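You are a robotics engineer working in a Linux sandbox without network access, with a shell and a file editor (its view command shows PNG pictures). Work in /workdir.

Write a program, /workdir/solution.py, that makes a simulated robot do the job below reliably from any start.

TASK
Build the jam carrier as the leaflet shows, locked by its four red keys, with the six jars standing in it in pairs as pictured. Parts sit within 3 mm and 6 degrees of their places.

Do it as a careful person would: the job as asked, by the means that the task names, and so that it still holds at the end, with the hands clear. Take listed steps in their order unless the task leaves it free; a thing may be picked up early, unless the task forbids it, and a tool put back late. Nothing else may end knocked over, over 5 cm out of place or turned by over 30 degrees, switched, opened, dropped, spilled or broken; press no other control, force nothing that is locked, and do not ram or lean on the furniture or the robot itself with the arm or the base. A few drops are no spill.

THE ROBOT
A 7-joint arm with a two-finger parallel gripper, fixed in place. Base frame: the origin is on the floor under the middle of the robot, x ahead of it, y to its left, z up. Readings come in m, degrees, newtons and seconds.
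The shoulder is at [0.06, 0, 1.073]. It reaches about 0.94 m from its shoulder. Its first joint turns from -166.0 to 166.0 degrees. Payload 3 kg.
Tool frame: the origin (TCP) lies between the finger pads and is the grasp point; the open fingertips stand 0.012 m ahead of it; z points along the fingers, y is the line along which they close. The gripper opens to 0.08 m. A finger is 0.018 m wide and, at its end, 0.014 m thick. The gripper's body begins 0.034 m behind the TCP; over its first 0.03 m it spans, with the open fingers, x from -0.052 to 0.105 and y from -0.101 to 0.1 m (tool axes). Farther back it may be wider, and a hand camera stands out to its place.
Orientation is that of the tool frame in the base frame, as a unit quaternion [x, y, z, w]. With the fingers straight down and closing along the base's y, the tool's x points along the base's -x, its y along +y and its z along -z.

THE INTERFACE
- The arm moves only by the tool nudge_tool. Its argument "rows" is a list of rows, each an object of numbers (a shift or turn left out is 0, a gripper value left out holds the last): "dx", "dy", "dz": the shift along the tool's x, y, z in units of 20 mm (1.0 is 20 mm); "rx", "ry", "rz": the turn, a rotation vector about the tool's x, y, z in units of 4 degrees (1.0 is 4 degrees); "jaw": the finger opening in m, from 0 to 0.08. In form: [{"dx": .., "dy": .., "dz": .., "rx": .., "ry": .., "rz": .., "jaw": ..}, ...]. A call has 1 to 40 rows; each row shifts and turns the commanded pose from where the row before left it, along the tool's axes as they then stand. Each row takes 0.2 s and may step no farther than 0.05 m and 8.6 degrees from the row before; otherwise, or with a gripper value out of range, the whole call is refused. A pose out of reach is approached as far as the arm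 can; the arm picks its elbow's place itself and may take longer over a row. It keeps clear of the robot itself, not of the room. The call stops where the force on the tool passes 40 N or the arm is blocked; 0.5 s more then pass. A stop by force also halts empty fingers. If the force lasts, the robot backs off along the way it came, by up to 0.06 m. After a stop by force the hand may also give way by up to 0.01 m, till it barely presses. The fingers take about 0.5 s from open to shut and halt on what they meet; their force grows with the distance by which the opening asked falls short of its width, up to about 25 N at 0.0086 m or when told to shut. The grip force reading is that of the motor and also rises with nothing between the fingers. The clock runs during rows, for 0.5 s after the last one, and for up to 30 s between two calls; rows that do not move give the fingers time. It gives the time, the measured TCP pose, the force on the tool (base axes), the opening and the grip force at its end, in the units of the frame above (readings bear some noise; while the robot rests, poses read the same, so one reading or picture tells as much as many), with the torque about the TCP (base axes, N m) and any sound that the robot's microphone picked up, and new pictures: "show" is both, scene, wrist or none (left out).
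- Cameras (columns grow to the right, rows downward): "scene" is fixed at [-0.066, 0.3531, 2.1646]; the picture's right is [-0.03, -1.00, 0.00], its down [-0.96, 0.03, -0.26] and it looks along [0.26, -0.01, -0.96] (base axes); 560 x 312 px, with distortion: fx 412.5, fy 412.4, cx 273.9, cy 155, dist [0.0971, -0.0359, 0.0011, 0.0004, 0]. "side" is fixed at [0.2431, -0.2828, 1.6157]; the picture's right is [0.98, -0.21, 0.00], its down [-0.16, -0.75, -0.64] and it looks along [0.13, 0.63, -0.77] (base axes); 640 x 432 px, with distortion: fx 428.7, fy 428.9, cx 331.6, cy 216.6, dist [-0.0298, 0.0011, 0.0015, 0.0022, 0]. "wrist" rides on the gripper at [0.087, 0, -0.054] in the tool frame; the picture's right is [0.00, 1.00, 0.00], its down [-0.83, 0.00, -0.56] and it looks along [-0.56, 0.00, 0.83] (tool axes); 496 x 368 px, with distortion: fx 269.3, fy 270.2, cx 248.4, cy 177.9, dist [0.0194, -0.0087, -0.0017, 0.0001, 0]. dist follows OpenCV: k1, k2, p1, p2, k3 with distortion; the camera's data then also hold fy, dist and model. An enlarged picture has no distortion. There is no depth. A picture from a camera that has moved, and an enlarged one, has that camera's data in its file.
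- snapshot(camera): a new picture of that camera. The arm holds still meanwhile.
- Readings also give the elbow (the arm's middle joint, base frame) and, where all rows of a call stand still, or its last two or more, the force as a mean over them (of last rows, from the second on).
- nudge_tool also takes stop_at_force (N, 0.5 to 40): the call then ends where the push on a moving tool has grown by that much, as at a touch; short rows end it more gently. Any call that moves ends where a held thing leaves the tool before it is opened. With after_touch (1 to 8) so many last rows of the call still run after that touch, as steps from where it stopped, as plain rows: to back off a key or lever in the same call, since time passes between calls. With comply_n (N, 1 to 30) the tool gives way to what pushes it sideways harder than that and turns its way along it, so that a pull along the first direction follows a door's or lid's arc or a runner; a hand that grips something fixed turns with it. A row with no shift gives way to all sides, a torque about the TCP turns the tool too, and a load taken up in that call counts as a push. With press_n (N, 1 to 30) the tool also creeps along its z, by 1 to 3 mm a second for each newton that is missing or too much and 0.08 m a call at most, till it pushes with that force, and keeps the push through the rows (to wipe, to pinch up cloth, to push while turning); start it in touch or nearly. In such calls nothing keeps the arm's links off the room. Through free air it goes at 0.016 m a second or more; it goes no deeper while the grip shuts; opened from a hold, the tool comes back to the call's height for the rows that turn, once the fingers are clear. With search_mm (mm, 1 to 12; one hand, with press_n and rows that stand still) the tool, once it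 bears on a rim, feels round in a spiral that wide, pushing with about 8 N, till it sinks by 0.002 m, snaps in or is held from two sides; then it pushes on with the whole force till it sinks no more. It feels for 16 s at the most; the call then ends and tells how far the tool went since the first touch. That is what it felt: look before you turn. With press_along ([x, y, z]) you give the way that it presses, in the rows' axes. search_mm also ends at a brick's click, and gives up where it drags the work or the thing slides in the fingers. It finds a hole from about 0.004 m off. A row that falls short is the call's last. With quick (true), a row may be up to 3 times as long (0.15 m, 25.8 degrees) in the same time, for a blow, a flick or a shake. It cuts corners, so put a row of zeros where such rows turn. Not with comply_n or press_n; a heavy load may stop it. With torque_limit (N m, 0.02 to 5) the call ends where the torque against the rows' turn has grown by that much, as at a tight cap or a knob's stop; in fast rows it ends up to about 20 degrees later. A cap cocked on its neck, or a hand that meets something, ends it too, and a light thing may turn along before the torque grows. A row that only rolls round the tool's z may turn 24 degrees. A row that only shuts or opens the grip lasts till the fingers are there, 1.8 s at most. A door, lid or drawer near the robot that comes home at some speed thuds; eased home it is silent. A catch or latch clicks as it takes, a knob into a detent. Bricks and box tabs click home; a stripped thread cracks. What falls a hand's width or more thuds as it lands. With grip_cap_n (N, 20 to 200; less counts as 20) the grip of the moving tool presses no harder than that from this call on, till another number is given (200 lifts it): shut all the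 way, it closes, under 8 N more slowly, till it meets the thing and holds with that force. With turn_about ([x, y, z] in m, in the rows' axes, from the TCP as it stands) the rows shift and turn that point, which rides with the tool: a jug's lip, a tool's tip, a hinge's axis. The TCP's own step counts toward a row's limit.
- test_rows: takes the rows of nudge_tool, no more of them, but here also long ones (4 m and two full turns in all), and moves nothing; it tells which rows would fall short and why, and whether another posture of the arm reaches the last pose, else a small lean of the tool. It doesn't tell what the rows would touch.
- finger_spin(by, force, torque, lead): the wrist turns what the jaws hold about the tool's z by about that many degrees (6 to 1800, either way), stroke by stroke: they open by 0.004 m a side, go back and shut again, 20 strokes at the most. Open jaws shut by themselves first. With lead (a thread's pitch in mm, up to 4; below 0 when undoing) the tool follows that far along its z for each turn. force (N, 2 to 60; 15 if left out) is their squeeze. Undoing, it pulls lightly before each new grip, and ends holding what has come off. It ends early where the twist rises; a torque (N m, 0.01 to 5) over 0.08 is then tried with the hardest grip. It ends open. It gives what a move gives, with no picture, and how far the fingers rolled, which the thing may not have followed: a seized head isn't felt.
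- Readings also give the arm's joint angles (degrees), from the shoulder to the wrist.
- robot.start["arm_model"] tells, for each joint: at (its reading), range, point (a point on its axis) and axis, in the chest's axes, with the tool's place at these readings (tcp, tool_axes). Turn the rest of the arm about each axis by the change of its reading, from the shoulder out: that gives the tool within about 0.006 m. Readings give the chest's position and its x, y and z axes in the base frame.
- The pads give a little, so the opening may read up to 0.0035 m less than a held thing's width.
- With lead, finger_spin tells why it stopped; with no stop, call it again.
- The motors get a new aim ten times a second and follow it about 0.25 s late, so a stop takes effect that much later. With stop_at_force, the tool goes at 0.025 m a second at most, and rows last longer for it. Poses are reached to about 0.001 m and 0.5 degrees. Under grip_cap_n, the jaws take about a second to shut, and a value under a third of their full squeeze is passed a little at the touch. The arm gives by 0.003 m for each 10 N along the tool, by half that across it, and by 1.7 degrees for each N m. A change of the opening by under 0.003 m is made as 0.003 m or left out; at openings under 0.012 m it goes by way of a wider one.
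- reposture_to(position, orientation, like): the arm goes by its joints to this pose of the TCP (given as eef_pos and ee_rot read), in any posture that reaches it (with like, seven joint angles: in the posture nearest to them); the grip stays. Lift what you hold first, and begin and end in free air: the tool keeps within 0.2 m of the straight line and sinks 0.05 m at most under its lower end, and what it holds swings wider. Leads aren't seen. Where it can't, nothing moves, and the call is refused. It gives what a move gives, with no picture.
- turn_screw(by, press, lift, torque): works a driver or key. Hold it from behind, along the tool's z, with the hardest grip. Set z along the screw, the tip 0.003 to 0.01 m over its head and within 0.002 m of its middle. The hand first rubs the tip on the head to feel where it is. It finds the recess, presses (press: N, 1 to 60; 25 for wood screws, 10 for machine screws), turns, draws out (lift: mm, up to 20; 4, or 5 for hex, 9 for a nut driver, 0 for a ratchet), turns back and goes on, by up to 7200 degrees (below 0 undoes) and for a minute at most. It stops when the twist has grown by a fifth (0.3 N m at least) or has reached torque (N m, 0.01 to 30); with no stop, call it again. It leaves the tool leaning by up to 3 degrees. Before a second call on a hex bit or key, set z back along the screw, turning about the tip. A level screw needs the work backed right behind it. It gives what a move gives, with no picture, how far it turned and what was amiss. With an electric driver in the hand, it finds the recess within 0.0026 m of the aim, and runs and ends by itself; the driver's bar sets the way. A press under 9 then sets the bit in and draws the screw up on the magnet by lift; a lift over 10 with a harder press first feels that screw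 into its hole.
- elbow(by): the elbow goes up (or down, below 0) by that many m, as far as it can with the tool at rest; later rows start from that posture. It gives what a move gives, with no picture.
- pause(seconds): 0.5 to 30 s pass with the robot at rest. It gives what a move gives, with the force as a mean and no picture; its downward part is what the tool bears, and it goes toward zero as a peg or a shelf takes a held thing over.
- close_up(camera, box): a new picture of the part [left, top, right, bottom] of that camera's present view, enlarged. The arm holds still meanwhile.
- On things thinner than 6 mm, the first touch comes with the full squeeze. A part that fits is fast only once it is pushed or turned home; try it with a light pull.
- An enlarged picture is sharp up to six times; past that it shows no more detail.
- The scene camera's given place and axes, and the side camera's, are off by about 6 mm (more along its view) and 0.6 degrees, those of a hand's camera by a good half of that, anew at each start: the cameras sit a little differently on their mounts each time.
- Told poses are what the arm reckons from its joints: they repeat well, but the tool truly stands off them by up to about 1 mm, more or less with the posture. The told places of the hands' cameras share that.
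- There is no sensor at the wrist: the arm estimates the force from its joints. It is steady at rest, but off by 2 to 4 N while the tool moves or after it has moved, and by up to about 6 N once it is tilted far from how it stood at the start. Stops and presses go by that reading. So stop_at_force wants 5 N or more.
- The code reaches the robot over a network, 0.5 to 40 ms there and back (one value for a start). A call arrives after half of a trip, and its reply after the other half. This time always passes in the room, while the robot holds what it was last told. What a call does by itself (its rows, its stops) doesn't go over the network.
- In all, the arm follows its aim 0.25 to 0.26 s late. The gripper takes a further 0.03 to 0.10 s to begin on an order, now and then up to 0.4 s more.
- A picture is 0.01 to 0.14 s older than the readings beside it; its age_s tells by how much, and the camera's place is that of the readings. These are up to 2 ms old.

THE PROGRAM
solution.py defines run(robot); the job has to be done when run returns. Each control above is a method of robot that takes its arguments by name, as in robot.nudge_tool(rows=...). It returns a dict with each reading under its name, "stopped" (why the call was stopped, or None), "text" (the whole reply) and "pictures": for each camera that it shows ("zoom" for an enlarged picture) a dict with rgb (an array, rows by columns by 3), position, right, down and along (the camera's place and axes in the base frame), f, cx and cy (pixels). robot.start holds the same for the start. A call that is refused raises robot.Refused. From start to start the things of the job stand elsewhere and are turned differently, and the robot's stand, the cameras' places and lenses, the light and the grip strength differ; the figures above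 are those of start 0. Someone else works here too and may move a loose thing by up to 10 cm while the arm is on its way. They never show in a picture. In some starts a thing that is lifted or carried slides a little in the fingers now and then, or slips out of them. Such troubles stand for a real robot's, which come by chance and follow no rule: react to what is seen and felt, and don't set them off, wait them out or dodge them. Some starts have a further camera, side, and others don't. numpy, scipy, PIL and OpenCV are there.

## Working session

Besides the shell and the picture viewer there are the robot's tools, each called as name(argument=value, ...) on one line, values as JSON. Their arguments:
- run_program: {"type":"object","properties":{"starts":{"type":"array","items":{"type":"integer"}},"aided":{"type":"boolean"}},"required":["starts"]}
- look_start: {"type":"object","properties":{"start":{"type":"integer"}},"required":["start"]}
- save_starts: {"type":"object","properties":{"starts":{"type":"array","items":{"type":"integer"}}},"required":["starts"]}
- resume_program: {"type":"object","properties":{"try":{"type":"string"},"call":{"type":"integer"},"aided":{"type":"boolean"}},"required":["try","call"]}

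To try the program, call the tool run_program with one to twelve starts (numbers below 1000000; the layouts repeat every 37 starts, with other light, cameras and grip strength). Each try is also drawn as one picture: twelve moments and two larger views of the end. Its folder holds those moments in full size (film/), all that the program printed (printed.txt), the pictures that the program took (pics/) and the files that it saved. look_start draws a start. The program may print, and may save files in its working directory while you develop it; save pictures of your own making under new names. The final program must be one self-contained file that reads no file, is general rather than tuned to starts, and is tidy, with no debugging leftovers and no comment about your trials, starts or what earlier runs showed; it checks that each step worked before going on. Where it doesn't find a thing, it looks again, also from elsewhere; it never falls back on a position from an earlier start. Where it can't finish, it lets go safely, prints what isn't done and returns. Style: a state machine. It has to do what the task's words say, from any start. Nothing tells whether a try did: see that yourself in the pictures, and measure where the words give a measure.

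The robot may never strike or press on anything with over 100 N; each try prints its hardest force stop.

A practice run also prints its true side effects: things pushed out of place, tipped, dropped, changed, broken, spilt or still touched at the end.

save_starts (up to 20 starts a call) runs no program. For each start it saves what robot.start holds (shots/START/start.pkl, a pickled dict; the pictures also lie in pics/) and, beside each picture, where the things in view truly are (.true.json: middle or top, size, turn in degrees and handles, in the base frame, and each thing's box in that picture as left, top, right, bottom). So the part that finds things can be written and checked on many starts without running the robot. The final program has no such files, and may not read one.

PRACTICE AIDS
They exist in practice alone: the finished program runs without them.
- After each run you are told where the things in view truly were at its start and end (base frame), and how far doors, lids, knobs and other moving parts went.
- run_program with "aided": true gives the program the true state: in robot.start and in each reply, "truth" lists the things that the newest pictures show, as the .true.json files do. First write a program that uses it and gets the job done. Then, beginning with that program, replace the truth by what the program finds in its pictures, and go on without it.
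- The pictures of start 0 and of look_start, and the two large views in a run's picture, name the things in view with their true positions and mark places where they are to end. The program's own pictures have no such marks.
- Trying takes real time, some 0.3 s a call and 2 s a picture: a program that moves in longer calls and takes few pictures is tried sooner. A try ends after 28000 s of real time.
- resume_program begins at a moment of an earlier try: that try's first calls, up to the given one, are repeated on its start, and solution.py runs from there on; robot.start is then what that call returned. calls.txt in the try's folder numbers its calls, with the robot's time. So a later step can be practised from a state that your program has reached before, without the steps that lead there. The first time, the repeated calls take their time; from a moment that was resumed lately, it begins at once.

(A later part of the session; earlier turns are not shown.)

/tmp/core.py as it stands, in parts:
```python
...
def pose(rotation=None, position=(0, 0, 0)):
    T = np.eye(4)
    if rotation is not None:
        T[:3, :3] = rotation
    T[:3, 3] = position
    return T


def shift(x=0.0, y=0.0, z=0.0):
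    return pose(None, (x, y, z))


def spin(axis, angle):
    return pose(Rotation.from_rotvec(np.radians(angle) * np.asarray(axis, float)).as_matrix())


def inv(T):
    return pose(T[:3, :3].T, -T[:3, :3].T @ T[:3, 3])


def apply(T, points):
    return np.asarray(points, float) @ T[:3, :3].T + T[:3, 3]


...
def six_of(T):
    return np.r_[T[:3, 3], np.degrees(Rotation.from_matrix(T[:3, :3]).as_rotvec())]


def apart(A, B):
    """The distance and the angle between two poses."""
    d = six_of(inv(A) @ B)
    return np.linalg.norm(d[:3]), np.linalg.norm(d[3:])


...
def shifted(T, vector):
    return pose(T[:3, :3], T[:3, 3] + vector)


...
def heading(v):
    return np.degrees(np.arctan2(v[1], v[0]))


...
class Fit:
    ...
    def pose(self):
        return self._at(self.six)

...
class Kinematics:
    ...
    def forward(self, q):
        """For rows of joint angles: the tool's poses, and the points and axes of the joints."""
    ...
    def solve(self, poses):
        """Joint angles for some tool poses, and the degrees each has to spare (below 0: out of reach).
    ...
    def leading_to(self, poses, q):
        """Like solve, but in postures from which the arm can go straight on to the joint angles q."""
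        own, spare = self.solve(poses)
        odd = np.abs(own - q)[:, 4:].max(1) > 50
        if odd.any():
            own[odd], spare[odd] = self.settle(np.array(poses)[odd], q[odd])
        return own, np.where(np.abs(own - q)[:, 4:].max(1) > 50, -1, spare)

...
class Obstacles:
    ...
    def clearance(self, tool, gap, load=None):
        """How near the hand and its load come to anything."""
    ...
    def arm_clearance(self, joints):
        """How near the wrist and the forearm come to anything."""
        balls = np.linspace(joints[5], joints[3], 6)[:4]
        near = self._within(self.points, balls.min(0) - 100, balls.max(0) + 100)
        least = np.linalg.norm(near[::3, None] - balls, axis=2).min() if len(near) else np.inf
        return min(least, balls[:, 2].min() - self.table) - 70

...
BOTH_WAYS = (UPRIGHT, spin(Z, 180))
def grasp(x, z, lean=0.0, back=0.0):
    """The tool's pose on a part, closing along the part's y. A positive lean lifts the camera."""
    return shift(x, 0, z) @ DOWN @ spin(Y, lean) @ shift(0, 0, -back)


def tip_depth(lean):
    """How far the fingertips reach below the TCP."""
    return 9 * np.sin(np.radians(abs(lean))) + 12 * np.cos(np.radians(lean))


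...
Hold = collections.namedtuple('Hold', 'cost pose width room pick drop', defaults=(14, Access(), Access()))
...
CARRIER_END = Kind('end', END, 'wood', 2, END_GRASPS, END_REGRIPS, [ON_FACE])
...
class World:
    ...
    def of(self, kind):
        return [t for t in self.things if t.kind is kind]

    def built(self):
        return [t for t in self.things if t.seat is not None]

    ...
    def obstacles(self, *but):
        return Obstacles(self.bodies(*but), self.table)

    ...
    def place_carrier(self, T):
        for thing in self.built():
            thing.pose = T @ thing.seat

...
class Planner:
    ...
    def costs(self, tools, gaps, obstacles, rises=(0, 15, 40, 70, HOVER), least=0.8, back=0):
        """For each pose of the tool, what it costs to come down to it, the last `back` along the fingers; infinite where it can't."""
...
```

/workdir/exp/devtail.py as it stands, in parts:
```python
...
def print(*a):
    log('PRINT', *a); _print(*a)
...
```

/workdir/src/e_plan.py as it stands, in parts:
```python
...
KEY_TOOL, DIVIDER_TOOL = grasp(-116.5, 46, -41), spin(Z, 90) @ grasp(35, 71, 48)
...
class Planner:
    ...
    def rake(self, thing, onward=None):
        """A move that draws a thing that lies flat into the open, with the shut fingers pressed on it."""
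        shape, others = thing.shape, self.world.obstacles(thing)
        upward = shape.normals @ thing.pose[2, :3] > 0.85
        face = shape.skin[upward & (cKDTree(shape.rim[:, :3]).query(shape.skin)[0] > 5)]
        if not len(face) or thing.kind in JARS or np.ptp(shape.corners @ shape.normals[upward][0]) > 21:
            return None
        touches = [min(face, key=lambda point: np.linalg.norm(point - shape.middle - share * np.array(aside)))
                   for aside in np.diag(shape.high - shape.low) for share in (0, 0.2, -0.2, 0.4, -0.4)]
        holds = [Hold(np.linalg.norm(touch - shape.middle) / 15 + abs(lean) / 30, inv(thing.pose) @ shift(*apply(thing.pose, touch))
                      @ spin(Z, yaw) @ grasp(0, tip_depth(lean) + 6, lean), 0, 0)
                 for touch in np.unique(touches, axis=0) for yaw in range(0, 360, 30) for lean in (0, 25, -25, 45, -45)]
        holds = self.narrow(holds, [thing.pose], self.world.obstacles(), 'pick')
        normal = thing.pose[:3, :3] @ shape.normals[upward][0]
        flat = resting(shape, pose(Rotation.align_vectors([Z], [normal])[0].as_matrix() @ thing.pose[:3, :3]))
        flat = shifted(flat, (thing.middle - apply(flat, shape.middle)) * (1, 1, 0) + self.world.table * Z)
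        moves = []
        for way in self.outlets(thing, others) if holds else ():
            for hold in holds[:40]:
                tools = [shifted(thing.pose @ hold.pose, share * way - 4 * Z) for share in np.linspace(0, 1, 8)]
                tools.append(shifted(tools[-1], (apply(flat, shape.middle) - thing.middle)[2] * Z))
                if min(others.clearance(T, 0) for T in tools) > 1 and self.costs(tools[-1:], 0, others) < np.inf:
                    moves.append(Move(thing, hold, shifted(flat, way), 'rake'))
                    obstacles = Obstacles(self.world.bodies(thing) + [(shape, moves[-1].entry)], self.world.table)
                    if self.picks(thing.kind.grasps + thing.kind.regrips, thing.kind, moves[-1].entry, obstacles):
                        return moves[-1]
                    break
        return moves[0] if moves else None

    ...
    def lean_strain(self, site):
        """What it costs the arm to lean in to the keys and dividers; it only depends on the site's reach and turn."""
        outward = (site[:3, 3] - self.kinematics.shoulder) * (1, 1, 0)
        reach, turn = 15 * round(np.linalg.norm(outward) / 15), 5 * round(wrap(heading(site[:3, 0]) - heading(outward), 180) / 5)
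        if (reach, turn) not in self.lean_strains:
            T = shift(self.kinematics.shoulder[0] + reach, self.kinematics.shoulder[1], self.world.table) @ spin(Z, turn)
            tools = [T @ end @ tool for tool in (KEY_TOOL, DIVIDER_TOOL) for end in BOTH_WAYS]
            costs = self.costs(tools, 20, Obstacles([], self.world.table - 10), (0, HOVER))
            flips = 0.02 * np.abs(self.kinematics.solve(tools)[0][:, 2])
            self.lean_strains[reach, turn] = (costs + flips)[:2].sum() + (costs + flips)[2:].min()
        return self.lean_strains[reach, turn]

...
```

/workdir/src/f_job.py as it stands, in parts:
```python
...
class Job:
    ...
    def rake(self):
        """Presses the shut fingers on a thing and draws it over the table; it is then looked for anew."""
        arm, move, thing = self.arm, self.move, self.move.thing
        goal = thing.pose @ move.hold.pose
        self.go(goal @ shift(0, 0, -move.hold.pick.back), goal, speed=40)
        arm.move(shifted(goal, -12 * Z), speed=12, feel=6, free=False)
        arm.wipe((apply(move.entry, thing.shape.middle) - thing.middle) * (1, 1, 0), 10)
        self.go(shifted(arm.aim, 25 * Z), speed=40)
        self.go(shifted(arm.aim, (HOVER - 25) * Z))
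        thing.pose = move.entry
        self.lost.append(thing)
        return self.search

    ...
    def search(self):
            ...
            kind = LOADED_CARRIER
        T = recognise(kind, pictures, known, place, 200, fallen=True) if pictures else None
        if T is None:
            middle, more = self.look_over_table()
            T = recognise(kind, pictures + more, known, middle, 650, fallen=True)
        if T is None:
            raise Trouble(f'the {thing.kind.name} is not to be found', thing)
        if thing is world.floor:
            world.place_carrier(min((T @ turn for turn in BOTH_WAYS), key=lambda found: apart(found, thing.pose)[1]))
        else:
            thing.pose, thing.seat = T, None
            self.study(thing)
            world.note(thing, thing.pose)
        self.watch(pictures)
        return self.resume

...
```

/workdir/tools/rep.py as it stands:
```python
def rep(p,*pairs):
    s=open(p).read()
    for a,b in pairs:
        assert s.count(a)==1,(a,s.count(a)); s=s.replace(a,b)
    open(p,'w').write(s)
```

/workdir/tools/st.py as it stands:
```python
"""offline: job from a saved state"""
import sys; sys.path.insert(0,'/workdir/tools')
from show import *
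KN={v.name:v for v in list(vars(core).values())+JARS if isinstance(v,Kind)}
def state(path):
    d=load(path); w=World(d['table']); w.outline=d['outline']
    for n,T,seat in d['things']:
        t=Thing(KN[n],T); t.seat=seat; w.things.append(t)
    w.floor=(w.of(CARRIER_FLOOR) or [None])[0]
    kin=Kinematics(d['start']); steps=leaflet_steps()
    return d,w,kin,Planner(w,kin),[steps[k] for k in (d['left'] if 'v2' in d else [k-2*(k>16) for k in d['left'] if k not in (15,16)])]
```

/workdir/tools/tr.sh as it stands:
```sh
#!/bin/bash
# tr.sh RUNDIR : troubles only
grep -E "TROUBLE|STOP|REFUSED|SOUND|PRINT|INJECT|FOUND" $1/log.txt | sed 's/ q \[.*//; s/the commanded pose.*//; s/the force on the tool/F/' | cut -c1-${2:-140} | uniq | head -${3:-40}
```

```bash
cd /workdir; tools/tr.sh runs/027_start9 150 40; grep -vE "^ *fit" runs/027_start9/log.txt | cut -c1-170 | head -110
```

```text
STOP nudge_tool stopped in row 5: F changed by as much as was asked; 
FOUND end [52, 53, 54] (array([434.2, 599. , 765.7]), 'up', array([0.3, 0.9, -0.1]))
FOUND end [55, 56] (array([434. , 599.3, 766.3]), 'up', array([0.3, 0.9, -0.1]))
TROUBLE no way is found to bring the key to its place call 238 pic 75
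FOUND key [76, 77, 78] (array([400.3, 241.8, 758.9]), 'up', array([-0., 0., 1.]))
FOUND key [79, 80] (array([400.1, 241.8, 759.8]), 'up', array([0., -0., 1.]))
FOUND key [81, 82, 83] (array([612.7, 47.8, 758.6]), 'up', array([0., -0., 1.]))
FOUND key [84, 85] (array([612.8, 47.8, 759.]), 'up', array([-0., 0., 1.]))
FOUND key [86, 87, 88] (array([570.1, 180.7, 758.6]), 'up', array([0., -0., 1.]))
FOUND key [89, 90] (array([570.3, 180.5, 759.]), 'up', array([-0., 0., 1.]))
FOUND key [91, 92, 93] (array([494.8, 191.2, 759.1]), 'up', array([0., -0., 1.]))
TROUBLE no way is found to bring the key to its place call 285 pic 95
FOUND key [96, 97, 98] (array([400. , 241.8, 758.5]), 'up', array([-0., 0., 1.]))
FOUND key [99, 100] (array([399.8, 241.8, 760.2]), 'up', array([-0., 0., 1.]))
FOUND key [101, 102, 103] (array([612.7, 48. , 758.6]), 'up', array([0., 0., 1.]))
FOUND key [104, 105] (array([612.5, 48. , 759.5]), 'up', array([-0., -0., 1.]))
FOUND key [106, 107, 108] (array([570.5, 180.8, 758.6]), 'up', array([-0., 0., 1.]))
FOUND key [109, 110] (array([570.5, 180.4, 759.1]), 'up', array([0., -0., 1.]))
FOUND key [111, 112, 113] (array([494.2, 190. , 762.4]), 'up', array([-0., 0., 1.]))
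TROUBLE no way is found to bring the key to its place call 332 pic 115
FOUND key [116, 117, 118] (array([400. , 241.4, 758.6]), 'up', array([-0., 0., 1.]))
FOUND key [119, 120] (array([399.5, 241.5, 760.]), 'up', array([0., -0., 1.]))
FOUND key [121, 122, 123] (array([612.5, 47.8, 758.7]), 'up', array([0., 0., 1.]))
FOUND key [124, 125] (array([612.3, 48.2, 759.3]), 'up', array([-0., 0., 1.]))
FOUND key [126, 127, 128] (array([570.1, 180. , 759.]), 'up', array([0., 0., 1.]))
FOUND key [129, 130] (array([570.6, 180.7, 758.7]), 'up', array([-0., 0., 1.]))
FOUND key [131, 132, 133] (array([495.4, 190.7, 759.]), 'up', array([-0., 0., 1.]))
TROUBLE no way is found to bring the key to its place call 380 pic 135
FOUND key [136, 137, 138] (array([400.2, 242. , 758.6]), 'up', array([-0., 0., 1.]))
FOUND key [139, 140] (array([399.9, 242. , 759.5]), 'up', array([0., -0., 1.]))
FOUND key [141, 142, 143] (array([612.2, 48.2, 758.9]), 'up', array([-0., -0., 1.]))
FOUND key [144, 145] (array([612.6, 47.8, 759.2]), 'up', array([0., -0., 1.]))
FOUND key [146, 147, 148] (array([570.3, 180.6, 758.9]), 'up', array([-0., 0., 1.]))
FOUND key [149, 150] (array([570.3, 180.4, 759.5]), 'up', array([0., -0., 1.]))
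FOUND key [151, 152, 153] (array([494.8, 190. , 762.3]), 'up', array([-0., -0., 1.]))
TROUBLE no way is found to bring the key to its place call 427 pic 155
FOUND key [156, 157, 158] (array([400. , 241.8, 758.9]), 'up', array([0., 0., 1.]))
FOUND key [159, 160] (array([399.7, 241.7, 760.1]), 'up', array([-0., 0., 1.]))
FOUND key [161, 162, 163] (array([612.9, 47.9, 758.4]), 'up', array([0., -0., 1.]))
FOUND key [164, 165] (array([612.7, 48. , 759.2]), 'up', array([0., -0., 1.]))
== choose left 16 call 143 t 0 cpu 1 mb 93 q [42. 13. 1. 115. -0. 52. -46.]
== locate end call 143 t 0 cpu 9 mb 101 q [42. 13. 1. 115. -0. 52. -46.]
== rake end call 149 t 251.6 cpu 10 mb 141 q [40. 49. 16. 97. -33. 13. -160.]
STOP nudge_tool stopped in row 5: the force on the tool changed by as much as was asked; the commanded pose now lies on the row's line, as far along as the tool got | clo
move rake False err [-0. -0.1 6.5] ang 0.25 F [0.9 1.9 1.2] gap 0.0
move wipe True err [-1.7 -2.8 -0.6] ang 0.49 F [-1.1 -0.7 13.2] gap 0.0
== search end call 154 t 259.5 cpu 10 mb 141 q [41. 38. 19. 106. -34. 16. -155.]
FOUND end [52, 53, 54] (array([434.2, 599. , 765.7]), 'up', array([0.3, 0.9, -0.1]))
FOUND end [55, 56] (array([434. , 599.3, 766.3]), 'up', array([0.3, 0.9, -0.1]))
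== choose left 16 call 169 t 305.0 cpu 33 mb 263 q [62. 14. -20. 115. 6. 53. -50.]
== locate end call 169 t 305.0 cpu 35 mb 263 q [62. 14. -20. 115. 6. 53. -50.]
== grip end call 175 t 312.2 cpu 36 mb 263 q [72. 64. -14. 58. 10. 76. 3.]
move grip True err [-0.2 -0.6 -0.7] ang 0.11 F [1.7 -2. 3.] gap 17.8
closed 14.1 F [-1.7 2.5 4.]
== lift end call 177 t 314.6 cpu 36 mb 263 q [72. 66. -13. 57. 10. 75. 3.]
move lift True err [-0. -0.1 -0.2] ang 0.21 F [0.1 -2.8 1.9] gap 14.1
== carry end call 178 t 316.5 cpu 36 mb 263 q [72. 62. -13. 59. 9. 77. 3.]
== bring end call 179 t 316.5 cpu 36 mb 263 q [72. 62. -13. 59. 9. 77. 3.]
== set_down end call 196 t 334.3 cpu 36 mb 263 q [19. 31. -3. 117. -128. 68. -113.]
move set_down True err [-0.3 -0.3 0.9] ang 0.28 F [0.8 -0.4 4.7] gap 14.1
== release end call 199 t 337.2 cpu 37 mb 263 q [18. 37. -1. 115. -129. 71. -110.]
== verify end call 204 t 342.9 cpu 37 mb 263 q [20. 21. -1. 124. -125. 68. -117.]
== choose left 16 call 204 t 342.9 cpu 37 mb 263 q [20. 21. -1. 124. -125. 68. -117.]
== locate end call 204 t 342.9 cpu 37 mb 263 q [20. 21. -1. 124. -125. 68. -117.]
== grip end call 211 t 349.9 cpu 37 mb 263 q [5. 35. 1. 92. 0. 54. -55.]
move grip True err [-0.3 -0.2 0.3] ang 0.31 F [2. -1.9 1.6] gap 24.1
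closed 10.1 F [-1.5 2.6 1.7]
== lift end call 213 t 352.5 cpu 37 mb 263 q [5. 37. 1. 92. -0. 51. -55.]
move lift True err [0.4 0. -0.1] ang 0.22 F [-0.1 -0.9 1.1] gap 10.1 part-seat [-466.4 345.6 35. -0.1 -0.4 -13.4]
== carry end call 214 t 354.6 cpu 37 mb 263 q [5. 34. 1. 92. -0. 55. -55.]
== bring end call 215 t 354.6 cpu 38 mb 263 q [5. 34. 1. 92. -0. 55. -55.]
== slide_on end call 217 t 360.6 cpu 38 mb 263 q [40. 22. 23. 112. -11. 48. -5.]
move go True err [-0.3 -0.9 1.5] ang 0.13 F [1.1 0.8 5.4] gap 10.1 part-seat [46.8 -0.8 0.5 0. -0. -0.1]
closed 10.1 F [-1. -0.4 2.]
== slide_home end call 223 t 366.2 cpu 38 mb 263 q [41. 27. 22. 112. -14. 44. -3.]
move slide True err [0.7 -0.2 0.5] ang 0.16 F [1.4 2.1 3.6] gap 10.1 part-seat [41.1 -0.1 1.1 0. -0.3 -0.]
move slide True err [-0.1 0.2 0.3] ang 0.16 F [2.9 1.3 4.] gap 10.1 part-seat [23.9 0.2 0.9 0. -0.3 -0.2]
expect 1.7 of 6.0 [1.2 0.4 1.3 -0.2 -0.7 -0.2]
move slide True err [0.3 -0.1 0.5] ang 0.38 F [1.9 0.7 5.7] gap 10.1 part-seat [-2.9 0. 1.5 -0.1 -1. -0.2]
expect 1.1 of 3.5 [-0.1 0.1 0.9 -0.1 -1.3 -0.3]
== release end call 229 t 371.3 cpu 39 mb 263 q [37. 29. 21. 109. -13. 45. -8.]
== verify end call 233 t 375.1 cpu 39 mb 263 q [36. 20. 23. 106. -9. 56. -11.]
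RESULT end True [1.1 0.8 1.4 0.3 0.1 -0.] sup 0.71 n 211
== choose left 15 call 238 t 381.3 cpu 40 mb 263 q [31. 8. 22. 118. -4. 55. -43.]
TROUBLE no way is found to bring the key to its place call 238 pic 75
== recover left 15 call 238 t 381.3 cpu 40 mb 263 q [31. 8. 22. 118. -4. 55. -43.]
move back_off True err [0.1 -0.2 -0.] ang 0.32 F [1.4 -0. 1.2] gap 80.0
== search left 15 call 240 t 384.2 cpu 40 mb 263 q [31. 6. 22. 116. -3. 59. -43.]
FOUND key [76, 77, 78] (array([400.3, 241.8, 758.9]), 'up', array([-0., 0., 1.]))
FOUND key [79, 80] (array([400.1, 241.8, 759.8]), 'up', array([0., -0., 1.]))
== search left 15 call 254 t 404.2 cpu 44 mb 263 q [-18. -21. 52. 163. 44. 32. -81.]
FOUND key [81, 82, 83] (array([612.7, 47.8, 758.6]), 'up', array([0., -0., 1.]))
FOUND key [84, 85] (array([612.8, 47.8, 759.]), 'up', array([-0., 0., 1.]))
== search left 15 call 265 t 421.7 cpu 47 mb 263 q [4. 6. -6. 141. 13. 29. -57.]
FOUND key [86, 87, 88] (array([570.1, 180.7, 758.6]), 'up', array([0., -0., 1.]))
FOUND key [89, 90] (array([570.3, 180.5, 759.]), 'up', array([-0., 0., 1.]))
== search left 15 call 275 t 436.8 cpu 50 mb 263 q [13. 4. 0. 143. 12. 28. -57.]
FOUND key [91, 92, 93] (array([494.8, 191.2, 759.1]), 'up', array([0., -0., 1.]))
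== choose left 15 call 285 t 452.4 cpu 52 mb 263 q [27. 13. 16. 116. -4. 52. -44.]
TROUBLE no way is found to bring the key to its place call 285 pic 95
== recover left 15 call 285 t 452.4 cpu 52 mb 263 q [27. 13. 16. 116. -4. 52. -44.]
move back_off True err [-0.4 0.2 0.3] ang 0.29 F [0.6 0.3 1.5] gap 80.0
== search left 15 call 287 t 455.0 cpu 52 mb 263 q [27. 10. 16. 114. -3. 56. -45.]
FOUND key [96, 97, 98] (array([400. , 241.8, 758.5]), 'up', array([-0., 0., 1.]))
FOUND key [99, 100] (array([399.8, 241.8, 760.2]), 'up', array([-0., 0., 1.]))
== search left 15 call 301 t 474.6 cpu 56 mb 263 q [-18. -21. 52. 163. 44. 32. -81.]
FOUND key [101, 102, 103] (array([612.7, 48. , 758.6]), 'up', array([0., 0., 1.]))
FOUND key [104, 105] (array([612.5, 48. , 759.5]), 'up', array([-0., -0., 1.]))
== search left 15 call 312 t 491.6 cpu 59 mb 263 q [-10. 6. 9. 141. 10. 28. -56.]
FOUND key [106, 107, 108] (array([570.5, 180.8, 758.6]), 'up', array([-0., 0., 1.]))
FOUND key [109, 110] (array([570.5, 180.4, 759.1]), 'up', array([0., -0., 1.]))
== search left 15 call 322 t 506.9 cpu 62 mb 263 q [4. 4. 10. 143. 11. 28. -56.]
FOUND key [111, 112, 113] (array([494.2, 190. , 762.4]), 'up', array([-0., 0., 1.]))
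== choose left 15 call 332 t 537.1 cpu 79 mb 263 q [19. 13. 25. 116. -7. 53. -42.]
TROUBLE no way is found to bring the key to its place call 332 pic 115
== recover left 15 call 332 t 537.1 cpu 79 mb 263 q [19. 13. 25. 116. -7. 53. -42.]
move back_off True err [0.2 0.3 0.] ang 0.24 F [0.9 -0.3 0.2] gap 80.0
== search left 15 call 334 t 539.7 cpu 79 mb 263 q [19. 11. 25. 114. -6. 56. -43.]
FOUND key [116, 117, 118] (array([400. , 241.4, 758.6]), 'up', array([-0., 0., 1.]))
FOUND key [119, 120] (array([399.5, 241.5, 760.]), 'up', array([0., -0., 1.]))
== search left 15 call 349 t 559.6 cpu 82 mb 263 q [-18. -21. 52. 163. 44. 32. -81.]
FOUND key [121, 122, 123] (array([612.5, 47.8, 758.7]), 'up', array([0., 0., 1.]))
FOUND key [124, 125] (array([612.3, 48.2, 759.3]), 'up', array([-0., 0., 1.]))
== search left 15 call 360 t 576.7 cpu 85 mb 263 q [6. 6. -7. 141. 14. 29. -58.]
FOUND key [126, 127, 128] (array([570.1, 180. , 759.]), 'up', array([0., 0., 1.]))
FOUND key [129, 130] (array([570.6, 180.7, 758.7]), 'up', array([-0., 0., 1.]))
== search left 15 call 370 t 606.1 cpu 103 mb 263 q [16. 4. -3. 143. 12. 28. -57.]
FOUND key [131, 132, 133] (array([495.4, 190.7, 759.]), 'up', array([-0., 0., 1.]))
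== choose left 15 call 380 t 634.9 cpu 118 mb 263 q [27. 12. 16. 116. -4. 52. -44.]
TROUBLE no way is found to bring the key to its place call 380 pic 135
== recover left 15 call 380 t 634.9 cpu 118 mb 263 q [27. 12. 16. 116. -4. 52. -44.]
move back_off True err [0.6 -0.1 -1.1] ang 0.32 F [-0.9 -0.6 1.1] gap 80.0
== search left 15 call 382 t 637.4 cpu 118 mb 263 q [27. 10. 16. 114. -3. 56. -44.]
FOUND key [136, 137, 138] (array([400.2, 242. , 758.6]), 'up', array([-0., 0., 1.]))
FOUND key [139, 140] (array([399.9, 242. , 759.5]), 'up', array([0., -0., 1.]))
== search left 15 call 396 t 656.6 cpu 121 mb 263 q [-19. -21. 52. 163. 44. 32. -81.]
FOUND key [141, 142, 143] (array([612.2, 48.2, 758.9]), 'up', array([-0., -0., 1.]))
FOUND key [144, 145] (array([612.6, 47.8, 759.2]), 'up', array([0., -0., 1.]))
== search left 15 call 407 t 673.2 cpu 124 mb 263 q [4. 6. -5. 141. 13. 28. -57.]
FOUND key [146, 147, 148] (array([570.3, 180.6, 758.9]), 'up', array([-0., 0., 1.]))
FOUND key [149, 150] (array([570.3, 180.4, 759.5]), 'up', array([0., -0., 1.]))
== search left 15 call 417 t 687.8 cpu 126 mb 263 q [13. 4. 0. 143. 12. 28. -57.]
FOUND key [151, 152, 153] (array([494.8, 190. , 762.3]), 'up', array([-0., -0., 1.]))
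== choose left 15 call 427 t 717.2 cpu 142 mb 263 q [27. 12. 16. 116. -4. 52. -44.]
TROUBLE no way is found to bring the key to its place call 427 pic 155
== recover left 15 call 427 t 717.2 cpu 142 mb 263 q [27. 12. 16. 116. -4. 52. -44.]
move back_off True err [-0.2 0.2 0.5] ang 0.24 F [1.2 0.2 2.1] gap 80.0
== search left 15 call 429 t 719.7 cpu 142 mb 263 q [27. 10. 17. 114. -3. 56. -44.]
FOUND key [156, 157, 158] (array([400. , 241.8, 758.9]), 'up', array([0., 0., 1.]))
FOUND key [159, 160] (array([399.7, 241.7, 760.1]), 'up', array([-0., 0., 1.]))
```

View /workdir/runs/027_start9/film.png

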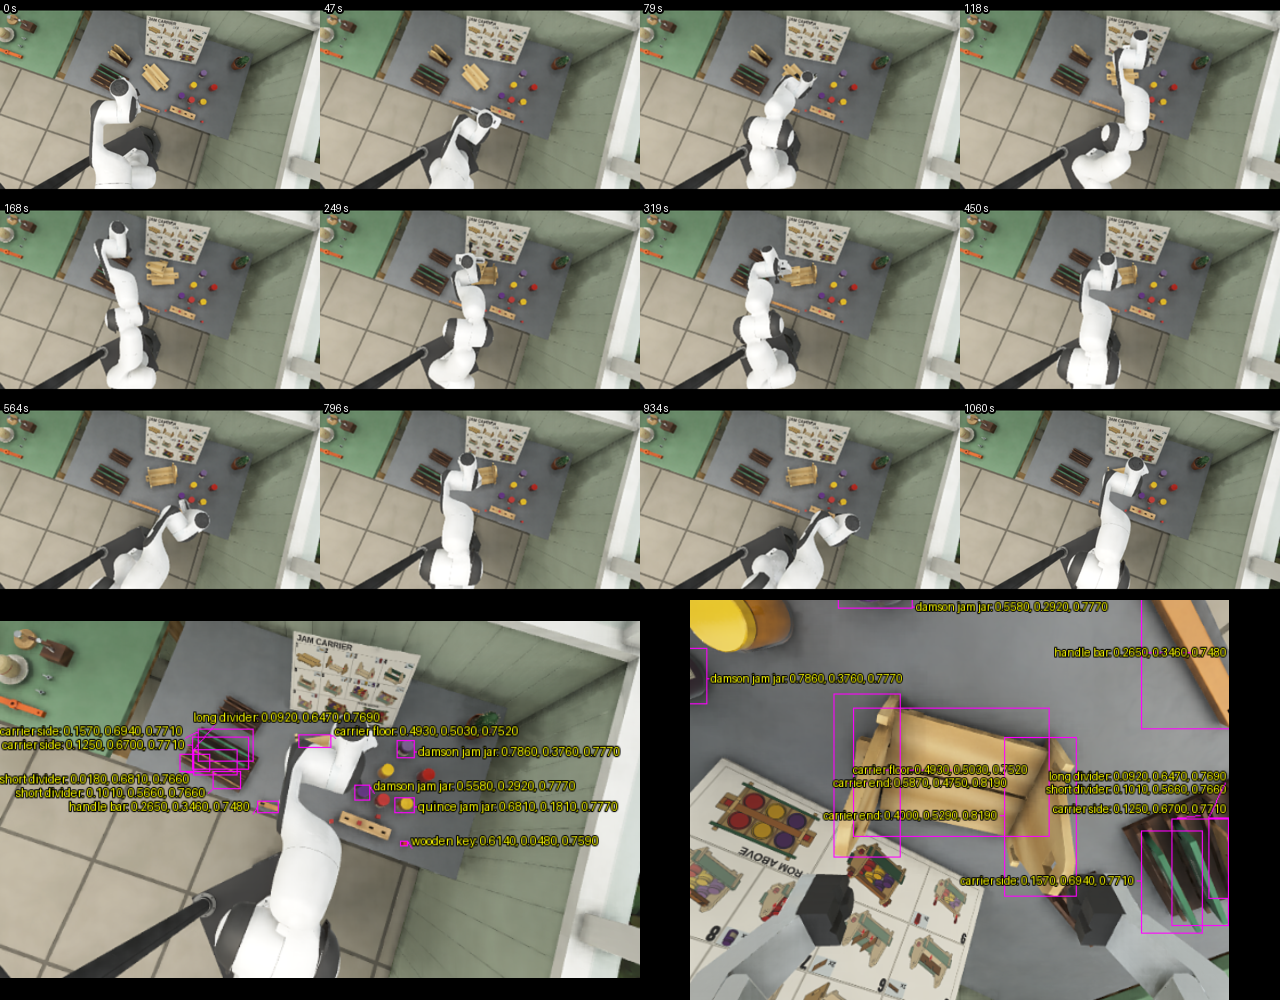

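```bash
cd /workdir && ls runs/027_start9/state*; cat > /tmp/a3.py <<'E'
import sys; sys.path.insert(0,'/workdir/tools')
from st import *
np.set_printoptions(precision=1,suppress=True,linewidth=160)
for f in ('runs/025_start9/state_0055.pkl','runs/025_start9/state_0095.pkl','runs/025_start9/state_0143.pkl','runs/027_start9/state_0169.pkl','runs/027_start9/state_0238.pkl'):
    d,w,kin,P,steps=state(f); print(f,w.floor.pose[:3,3],heading(w.floor.pose[:3,0]))
for st in steps[:2]:
  loose=[t for t in w.of(st.kind) if t.seat is None]
  ob=w.obstacles(*loose)
  for hold in st.kind.grasps[2:5]:
   for _,e in st.goals:
    T=w.floor.pose@e@hold.pose
    q,s=kin.solve([T]); print(q[0],s,kin.leading_to([shifted(T,100*Z)],q),P.costs([T],20,ob), round(ob.clearance(T,20),1), round(ob.arm_clearance(kin.forward(q)[1][0])))
for t in w.of(CARRIER_END): print(six_of(inv(w.floor.pose)@t.pose))
E
OMP_NUM_THREADS=1 python /tmp/a3.py
```

```text
runs/027_start9/state_0143.pkl
runs/027_start9/state_0169.pkl
runs/027_start9/state_0204.pkl
runs/027_start9/state_0238.pkl
runs/027_start9/state_0285.pkl
runs/027_start9/state_0332.pkl
runs/027_start9/state_0380.pkl
runs/027_start9/state_0427.pkl
runs/027_start9/state_0474.pkl
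runs/027_start9/state_0522.pkl
runs/027_start9/state_0569.pkl
runs/027_start9/state_0617.pkl
runs/027_start9/state_end.pkl
runs/025_start9/state_0055.pkl [500.  499.4 739.3] 157.4321163313872
runs/025_start9/state_0095.pkl [499.8 499.3 739.4] 157.37083435852048
runs/025_start9/state_0143.pkl [497.3 503.5 739.6] 157.6067156809068
runs/027_start9/state_0169.pkl [489.3 502.3 740.1] 163.70408081786212
runs/027_start9/state_0238.pkl [492.4 501.9 738.7] 163.72054856306448
[  31.8   87.8    0.    28.    30.2  103.1 -132.2] [-99.] (array([[  31.6,   76.7,    0. ,   28. ,   30.8,  107.3, -130.1]]), array([-99.])) [inf] 2.2 30
[  32.5   84.3    0.    28.    28.    98.6 -133.5] [-99.] (array([[  32.4,   69.4,    0. ,   36. ,   28.1,  100.6, -132.6]]), array([6.])) [inf] 4.1 51
[  31.6   85.4    0.    28.    30.7  103.4 -132.9] [-99.] (array([[  31.2,   79.3,    0. ,   28. ,   31.7,  109.8, -129. ]]), array([-99.])) [inf] 4.6 54
[120.1  64.7 -55.  111.5  16.2  28.8  85.8] [30.4] (array([[117.8,  44.3, -55. , 115.3, -10.5,  34.9,  97.4]]), array([18.9])) [4.5] 2.2 127
[120.   64.3 -55.  111.5  21.7  29.3  80.7] [32.] (array([[117.6,  43.8, -55. , 115.4,  -5.9,  34.7,  93.2]]), array([23.])) [1.9] 4.1 130
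[120.4  64.7 -55.  111.6  14.2  28.9  87.8] [28.4] (array([[118.2,  44.5, -55. , 115.2, -12. ,  35.2,  99. ]]), array([17.3])) [1.6] 4.6 127
[-95.   0.   0.  -0.  -0. -90.]
[ 95.   0.   0.  -0.  -0. -90.]
```

```bash
cd /workdir && cat > /tmp/e2.py <<'E'
import sys; sys.path.insert(0,'/workdir/tools')
from rep import rep
rep('src/e_plan.py',
('''        """What it costs the arm to lean in to the keys and dividers; it only depends on the site's reach and turn."""
''','''        """What it costs the arm to lean in to the keys and dividers, also if the carrier shifts; it goes by reach and turn."""
'''),
('''            self.lean_strains[reach, turn] = (costs + flips)[:2].sum() + (costs + flips)[2:].min()
''','''            shifts = [shifted(T, far * X) @ spin(Z, a) @ end @ KEY_TOOL for far in (12, -12) for a in (6, -6) for end in BOTH_WAYS]
            brittle = (self.kinematics.solve(shifts)[1] < 3).sum()
            self.lean_strains[reach, turn] = (costs + flips)[:2].sum() + (costs + flips)[2:].min() + 1.5 * brittle
'''),
('''        holds = [Hold(np.linalg.norm(touch - shape.middle) / 15 + abs(lean) / 30, inv(thing.pose) @ shift(*apply(thing.pose, touch))
                      @ spin(Z, yaw) @ grasp(0, tip_depth(lean) + 6, lean), 0, 0)
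                 for touch in np.unique(touches, axis=0) for yaw in range(0, 360, 30) for lean in (0, 25, -25, 45, -45)]
''','''        holds = [Hold(np.linalg.norm(touch - thing.middle) / 15 + (touch - thing.middle)[2] / 3 + abs(lean) / 30,
                      inv(thing.pose) @ shift(*touch) @ spin(Z, yaw) @ grasp(0, tip_depth(lean) + 6, lean), 0, 0)
                 for touch in apply(thing.pose, np.unique(touches, axis=0))
                 for yaw in range(0, 360, 30) for lean in (0, 25, -25, 45, -45)]
'''))
rep('src/f_job.py',
("* (1, 1, 0), 10)\n","* (1, 1, 0), 8)\n"),
('''            world.place_carrier(min((T @ turn for turn in BOTH_WAYS), key=lambda found: apart(found, thing.pose)[1]))
''','''            world.place_carrier(min((T @ turn for turn in BOTH_WAYS), key=lambda found: apart(found, thing.pose)[1]))
            self.may_drag = world.built() == [thing]
'''))
E
python /tmp/e2.py; cat tools/plantest.py; export OMP_NUM_THREADS=1; (timeout 570 python tools/plantest.py "[0,1,2,3,4,5,6,7,8,9]" > /tmp/o1 2>&1 &) ; timeout 570 python tools/plantest.py "[10,11,12,13,14,15,16,17,18,19]" > /tmp/o2 2>&1; sleep 3; cat /tmp/o1 /tmp/o2 | cut -c1-260
```

```text
import sys; sys.path.insert(0,'/workdir/tools')
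from st import *
ims=[]; verbose=len(sys.argv)>2
def world_of(s):
    if s in STARTS: return world7(s),Kinematics(load(f'/workdir/shots/{s}/start.pkl'))
    d,w,k,P,st=state(sorted(glob.glob(f'runs/*_start{s}/state_00*.pkl'))[-1].rsplit('/',1)[0]+'/'+sorted(os.path.basename(f) for f in glob.glob(sorted(glob.glob(f'runs/*_start{s}/state_00*.pkl'))[-1].rsplit('/',1)[0]+'/state_0*'))[0]); return w,k
for s in eval(sys.argv[1]):
    world,K=world_of(s); P=Planner(world,K); steps=leaflet_steps(); steps[-2:-2]=[THREAD_BAR,PUSH_BAR,CENTRE_BAR]; drag=True; line=f'{s}: '; t0=time.time()
    tool=shift(*world.floor.pose[:3,3]*(0.8,0.8,0)+1100*Z)@spin(Z,heading(world.floor.pose[:3,3]))@DOWN; extra=[]; paths=[]
    for n in range(40):
        if not steps: break
        t=time.time(); m=P.next_move(steps[0],drag)
        if m is not None and m.method in BAR_SHOVES: m.thing.seat=m.seat; m.thing.pose=world.floor.pose@m.seat; steps.pop(0); continue
        if m is None: line+=f' FAIL({steps[0].kind.name})'; break
        th=m.thing; h=m.hold.pose; pick=th.pose@th.kind.turns[m.hold.pick.number]@h; entry=m.entry if m.step is None else world.floor.pose@m.entry; place=entry@h
        H=[entry@a@h for a in m.step.hovers] if m.step else [shifted(place,45*Z)]; hover=H[K.solve(H)[1].argmax()]
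        r1=P.route(tool,K.solve([tool])[0][0],shifted(pick,HOVER*Z),pick,m.width+m.hold.room,world.obstacles())
        t1=time.time(); a=shifted(pick,LIFT*Z)
        r2=[1] if m.method in('drag','push_bar') else P.route(a,K.solve([a])[0][0],hover,place,m.width,world.obstacles(th),(th.shape,inv(h)))
        lean=np.degrees(np.arccos(np.clip(-h[2,2],-1,1)))
        if m.step is None: line+=f' [{m.method} {th.kind.name} {lean:.0f}]'
        elif lean>1 and m.method not in('drop_key','cross_divider') or verbose: line+=f' {th.kind.name}@{lean:.0f}'
        else: line+=' '+th.kind.name[0]
        if r1 is None: line+='!R1'
        if r2 is None: line+='!R2(%.1f)'%world.obstacles(th).clearance(hover,m.width)
        elif len(r2)>1:
            C=np.array([apply(T@inv(h),th.shape.corners) for T in K.forward(r2)[0]]); z=C[:,:,2].min(1)-world.table; paths.append((C.mean(1),z))
            line+='%.0f/%.0f'%(z.mean(),z.max())+'F'*int(abs(r2[-1,4]-r2[0,4])>90)+('(%.1fs)'%(time.time()-t1) if verbose else '')
        if m.method=='drag': world.place_carrier(m.entry); drag=False
        elif m.step is None: th.pose=m.entry; extra.append((th.shape,th.pose))
        else: th.seat=m.seat; th.pose=world.floor.pose@m.seat; steps.pop(0); drag=False
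        tool=shifted(th.pose@h,HOVER*Z)
    print(line,'t %.0f'%(time.time()-t0),flush=True)
    w=world_of(s)[0]; ims.append(plot(w,extra+[(FLOOR,world.floor.pose)],paths))
mont(ims,'/workdir/pics/m.png',4,labels=[str(s) for s in eval(sys.argv[1])])
0:  [set_down quince jar 0]27/45 [drag floor 0] e51/53 e47/53 k87/99 [set_down key 0]30/45 k31/68 s66/124 s79/124 l53/118 s165/212 s65/173F q87/124 quince jar@8124/184 damson jar@894/124 damson jar@8146/184 tomato jar@842/124 tomato jar@852/124 bar@1863/175 k6
1:  [set_down damson jar 0]55/99 [set_down quince jar 0]29/45 [drag floor 0] e50/53 e53/53 k78/105 k121/185 s108/154 s82/124 l76/118 s129/183F s95/184F q87/124 quince jar@8101/184 damson jar@8100/184 [set_down damson jar 45]41/70 damson jar@898/184 tomato jar@
2:  [set_down damson jar 0]27/45 [set_down quince jar 0]66/80 [drag floor 0] e50/54 e54/54 [set_down key 90]53/77 [set_down key 60]43/69F k97/158 k63/87 s105/130 s120/176 l53/118 s89/184F s68/182F q97/133 quince jar@883/124 damson jar@8103/124 damson jar@888/1
3:  [set_down quince jar 0]58/63 [drag floor 0] e50/54 e48/54 k89/99 k66/100 s82/124 s116/182 l77/124 s107/184 s83/183F q88/124 quince jar@883/124 damson jar@8100/149 damson jar@8130/184 tomato jar@8119/184 tomato jar@2294/188 bar@1841/158 k67/184 k106/184 t 2
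4:  [set_down damson jar 0]81/99 [set_down quince jar 0]47/62 [set_down damson jar 0]83/99 [set_down tomato jar 15]38/48 [set_down tomato jar 0]27/45 [drag floor 0] e45/53 e46/53 [set_down key 180]68/99 [set_down key 143]68/103 [set_down key 38]86/128F k67/106
5:  [set_down damson jar 0]87/99 [drag floor 0] e50/53 end@1052/53 k99/129 k195/199 s96/124 s87/124 l77/118 s68/137F s116/184 q68/124 quince jar@8142/184 damson jar@8132/184 damson jar@854/146 tomato jar@8120/185 tomato jar@862/126 bar@1864/158 k64/184 key@385
6:  [drag floor 0] e53/58 e53/53 k84/99 k54/79 s104/128 s79/158 l48/118 s77/132F s75/132F q127/184 quince jar@8109/184 damson jar@8144/184 damson jar@845/124 tomato jar@839/124 tomato jar@845/127 bar@1869/158 key@3873/184 k63/184 t 29
7:  [set_down damson jar 0]80/99 [drag floor 0] e65/103 e67/133 k77/132 k57/68 s94/147 s63/124 l61/118 s103/174 s101/183 q55/124 quince jar@878/125 damson jar@880/143 damson jar@857/124 tomato jar@860/124 tomato jar@844/124 bar@18101/158 key@3890/184 key@38109
8:  [set_down bar 18]45/69 [drag floor 0] e50/53 e53/54 k192/204F k97/184 s91/124 s111/176 l73/118 s119/146 s94/145 q48/124 quince jar@877/124 damson jar@875/124 damson jar@872/124 tomato jar@849/124 tomato jar@2262/124 b71/177 k103/184 k45/184 t 34
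9:  [drag floor 0] end@1051/53 end@2051/53 k81/129 k58/88 s64/124 s118/174 l120/184 s52/132 s98/183 q110/184 quince jar@855/124 damson jar@872/124 damson jar@850/124 tomato jar@875/171 tomato jar@850/124 bar@1849/158 k96/184 [set_down key 0]26/45 k64/184 t 27
10:  [set_down damson jar 0]91/99 [set_down quince jar 0]55/95 [drag floor 0] e50/54 e53/54 k89/100 [set_down key 0]71/139 k83/112 s93/125 s86/124 l63/120 s107/184 s103/184 q85/124 quince jar@870/124 damson jar@8133/184 damson jar@8140/184 tomato jar@863/124 t
11:  [drag floor 0] e50/54 end@1053/54 [set_down damson jar 0]68/99 k50/68F k73/131F s103/124 s92/126 l123/184 s118/182 s104/183 q91/184 quince jar@8114/124 damson jar@874/129 damson jar@860/124 tomato jar@864/124 tomato jar@867/124 bar@1885/158 key@3888/179 k
12:  [set_down damson jar 0]52/63 [set_down quince jar 0]89/99 [drag floor 0] e55/79 end@3046/60 k55/70F k49/72 s72/124 s135/184 l58/118 s71/133F s100/184 q70/124 quince jar@859/124 damson jar@857/124 damson jar@8143/184 tomato jar@8140/184 tomato jar@845/130 
13:  [set_down damson jar 0]75/99 [set_down quince jar 0]79/99 [drag floor 0] e57/102 end@1051/53 [set_down key 20]54/62 k90/107F [set_down key 25]57/84 k38/68F s101/124 s96/137 l122/184 s106/183 s59/132F q61/124 quince jar@872/124 damson jar@8142/184 damson j
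14:  [set_down quince jar 0]26/45 [drag floor 0] e50/54 e53/54 k90/99 [set_down key 0]74/99 k71/100 s74/125 s99/127 l63/118 s116/184 s104/184 q114/184 quince jar@8116/185 damson jar@891/124 damson jar@849/124 tomato jar@844/124 tomato jar@844/130 bar@1853/158 
15:  [set_down quince jar 0]47/50 [drag floor 0] e51/54 end@4543/54F k114/149 k90/123 s102/124 s97/143 l86/118 s151/184 s73/183F q82/124 quince jar@8103/184 damson jar@8144/184 damson jar@1568/124 tomato jar@8104/185 tomato jar@3044/124 bar@1860/158 k58/179 k6
16:  [set_down quince jar 0]26/45 [drag floor 0] end@1050/53 end@2050/53 k98/110 [set_down key 0]31/45 k128/184 s71/124 s99/151 l97/184 s80/132 s97/183 q102/184 quince jar@886/165 damson jar@886/161 damson jar@1552/124 tomato jar@847/124 tomato jar@8116/185 ba
17:  [set_down quince jar 0]80/99 [drag floor 0] end@3044/54 [set_down end 90]59/95 e50/95 k57/83 k106/120F s115/158 s92/124 l60/118 s92/183F s116/184 q71/124 quince jar@875/124 damson jar@837/124 damson jar@851/124 tomato jar@864/124 tomato jar@886/185 bar@18
18:  [set_down quince jar 0]92/100 [drag floor 0] e105/178 e106/184 [set_down key 0]29/45 k57/92 [set_down key 0]39/57 k93/137F s109/151 s86/124 l66/118 s87/182F s65/181F q92/124 quince jar@8110/184 damson jar@858/124 damson jar@844/124 tomato jar@859/124 toma
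19:  [set_down quince jar 0]92/99 [drag floor 0] e52/54 end@4570/153F k39/69F k92/99 s107/137 s90/124 l123/184 s84/141 s80/184F q93/124 quince jar@8116/185 damson jar@840/124 damson jar@8120/186 tomato jar@864/124 tomato jar@8106/184 bar@1849/158 k50/184 k96/1
```

```bash
cd /workdir && grep -cE "FAIL|!R" /tmp/o1 /tmp/o2; grep -E "FAIL|!R" /tmp/o1 /tmp/o2 | sed 's/[0-9]*\/[0-9]*//g' | cut -c1-400; export OMP_NUM_THREADS=1; (timeout 560 python tools/chain.py key 30 1 > /tmp/o1 2>&1 &) ; timeout 560 python tools/chain.py jar 30 1 > /tmp/o2 2>&1; sleep 3; cut -c1-200 /tmp/o1 /tmp/o2 | grep -E "FAIL|ROUTE|LOOP|rake| of "; wc -l /tmp/o1 /tmp/o2
```

```text
/tmp/o1:0
/tmp/o2:0
1 start7_0176 on24 r541  FAIL 22s
2 start8_0659 table r429  FAIL 2s
3 start10_0176 table r607  [set_down damson w45 0>0] [set_down key w16 0>0] [set_down key w16 0>0] [set_down key w16 0>0] [set_down key w16 0>0] [set_down key w16 0>0] [set_down key w16 0>0] LOOP 84s
10 start10_0225 table r601  [set_down damson w45 0>0] [set_down key w16 40>40] [set_down key w16 0>0] [set_down key w16 0>0] [set_down key w16 0>0] [set_down key w16 0>0] [set_down key w16 0>0] LOOP 5
29 start7_0436 table r751  FAIL 32s
29 of 30
  11 /tmp/o1
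  31 /tmp/o2
  42 total
```

```bash
cd /workdir; cut -c1-220 /tmp/o1; cat /tmp/d1.py | head -20; grep -n "def plot" -A22 tools/*.py | head -40
```

```text
0 start15_0660 table r692  [set_down key w16 62>28] [set_down key w16 48>42] [pin_bar key w16 0>0] 4s
1 start7_0176 on24 r541  FAIL 22s
2 start8_0659 table r429  FAIL 2s
3 start10_0176 table r607  [set_down damson w45 0>0] [set_down key w16 0>0] [set_down key w16 0>0] [set_down key w16 0>0] [set_down key w16 0>0] [set_down key w16 0>0] [set_down key w16 0>0] LOOP 84s
4 start11_0609 table r455  [set_down key w16 52>38] [pin_bar key w16 0>0] 2s
5 start16_0209 on25 r654  [set_down key w16 37>53] [set_down key w16 53>53] [set_down key w16 30>60] [drop_key key w16 38>38] 15s
6 start8_0659 table r406  [set_down key w16 37>53] [set_down key w16 52>38] [pin_bar key w16 0>0] 6s
7 start11_0648 table r376  [set_down key w16 53>53] [set_down key w16 48>42] [pin_bar key w16 20>20] 5s
8 start14_0192 table r467  [set_down damson w45 0>0] [drop_key key w16 48>42] 7s
9 start11_0188 table r492  [set_down key w16 30>30] [drop_key key w16 48>42] 3s
10 start10_0225 table r601  [set_down damson w45 0>0] [set_down key w16 40>40] [set_down key w16 0>0] [set_down key w16 0>0] [set_down key w16 0>0] [set_down key w16 0>0] [set_down key w16 0>0] LOOP 51s
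11 start10_0225 table r591  [set_down tomato w45 0>0] [set_down key w16 20>20] [set_down key w16 0>0] [set_down key w16 0>0] [set_down key w16 0>0] [set_down key w16 0>0] [set_down key w16 0>0] LOOP 54s
12 start10_0176 table r515  [set_down key w16 20>20] [set_down key w16 37>53] [set_down key w16 48>42] [drop_key key w16 38>38] 14s
13 start10_0816 table r582  [set_down key w16 48>42] [pin_bar key w16 38>38] 2s
14 start10_0816 table r585  FAIL 1s
15 start10_0816 table r577  [pin_bar key w16 48>42] 1s
16 start15_0660 table r687  [set_down key w16 0>0] [set_down key w16 62>28] [set_down key w16 48>42] [pin_bar key w16 0>0] 5s
17 start16_0168 table r631  [set_down key w16 30>30] [set_down key w16 52>38] [drop_key key w16 42>42] 7s
import sys; sys.path.insert(0,'/workdir/tools')
from chain import *
def case(word,n):
    f,i,T=load('/tmp/chain_%s_%d.pkl'%(word,n)); d,w,K,P,steps=state(f); th=w.things[i]; th.pose=T
    for o in w.of(th.kind):
        if o is not th and o.seat is None: o.kind=Kind('fixed',o.shape,'wood')
    P.site=w.floor.pose; P.room=steps[0].room
    return w,K,P,steps[0],th
if __name__=='__main__':
  for n in (3,8,9,12):
    w,K,P,step,th=case('end',n)
    print(n,'picks',len(P.picks(END_REGRIPS,th.kind,th.pose,w.obstacles())),'spots',len(P.spots(th,UPRIGHT,())))
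    for h in END_REGRIPS:
        for turn in th.kind.turns:
            T=th.pose@turn@h.pose
            if T[2,2]<0: print('   clear %.1f'%w.obstacles().clearance(T,17.7),'self %.1f'%Obstacles([(END,th.pose)],0).clearance(T,17.7),'spare',K.solve([T])[1],'r',np.linalg.norm((T[:3,3]-K.shoulder)[:2]).round())
  w,K,P,step,th=case('side',2)
  m=P.next_move(step,False); th.pose=m.entry; place=m.entry@m.hold.pose
  for lean in (0,8.5):
    rack=w.of(m.slot.rack)[0]; axis=rack.pose@shift(0,m.slot.y,18); th.pose=axis@spin(X,lean*np.sign(-place[:3,2]@axis[:3,1]))@inv(axis)@m.entry
tools/dev.py:48:def plot(world,extra=(),paths=()):
tools/dev.py-49-    a=heading(world.of(STANDING_LEAFLET)[0].pose[:3,3]-(60,0,0)); V=spin(Z,90-a)@shift(-60,0,0)
tools/dev.py-50-    im=np.full((350,500,3),60,np.uint8); k=0.4
tools/dev.py-51-    def px(P): P=apply(V,P); return np.c_[250+P[:,0]*k,350-(P[:,1]-150)*k].astype(np.int32)
tools/dev.py-52-    for r in (400,500,600,700,800): cv2.circle(im,(250,410),int(r*k),(100,100,100))
tools/dev.py-53-    for t in world.things:
tools/dev.py-54-        if t.kind.name in COL: cv2.fillPoly(im,[cv2.convexHull(px(t.corners)) if t.kind.name!='floor' else px(apply(t.pose,np.c_[FLOOR_OUTLINE,np.zeros(16)]))],COL[t.kind.name])
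tools/dev.py-55-    for shape,T in extra: cv2.polylines(im,[cv2.convexHull(px(apply(T,shape.corners)))],True,(0,255,255))
tools/dev.py-56-    for P,z in paths:
tools/dev.py-57-        for a,b,h in zip(px(P),px(P)[1:],z): cv2.line(im,tuple(map(int,a)),tuple(map(int,b)),(0,255,0) if h<60 else (255,255,255) if h<130 else (255,0,255))
tools/dev.py-58-    return im
```

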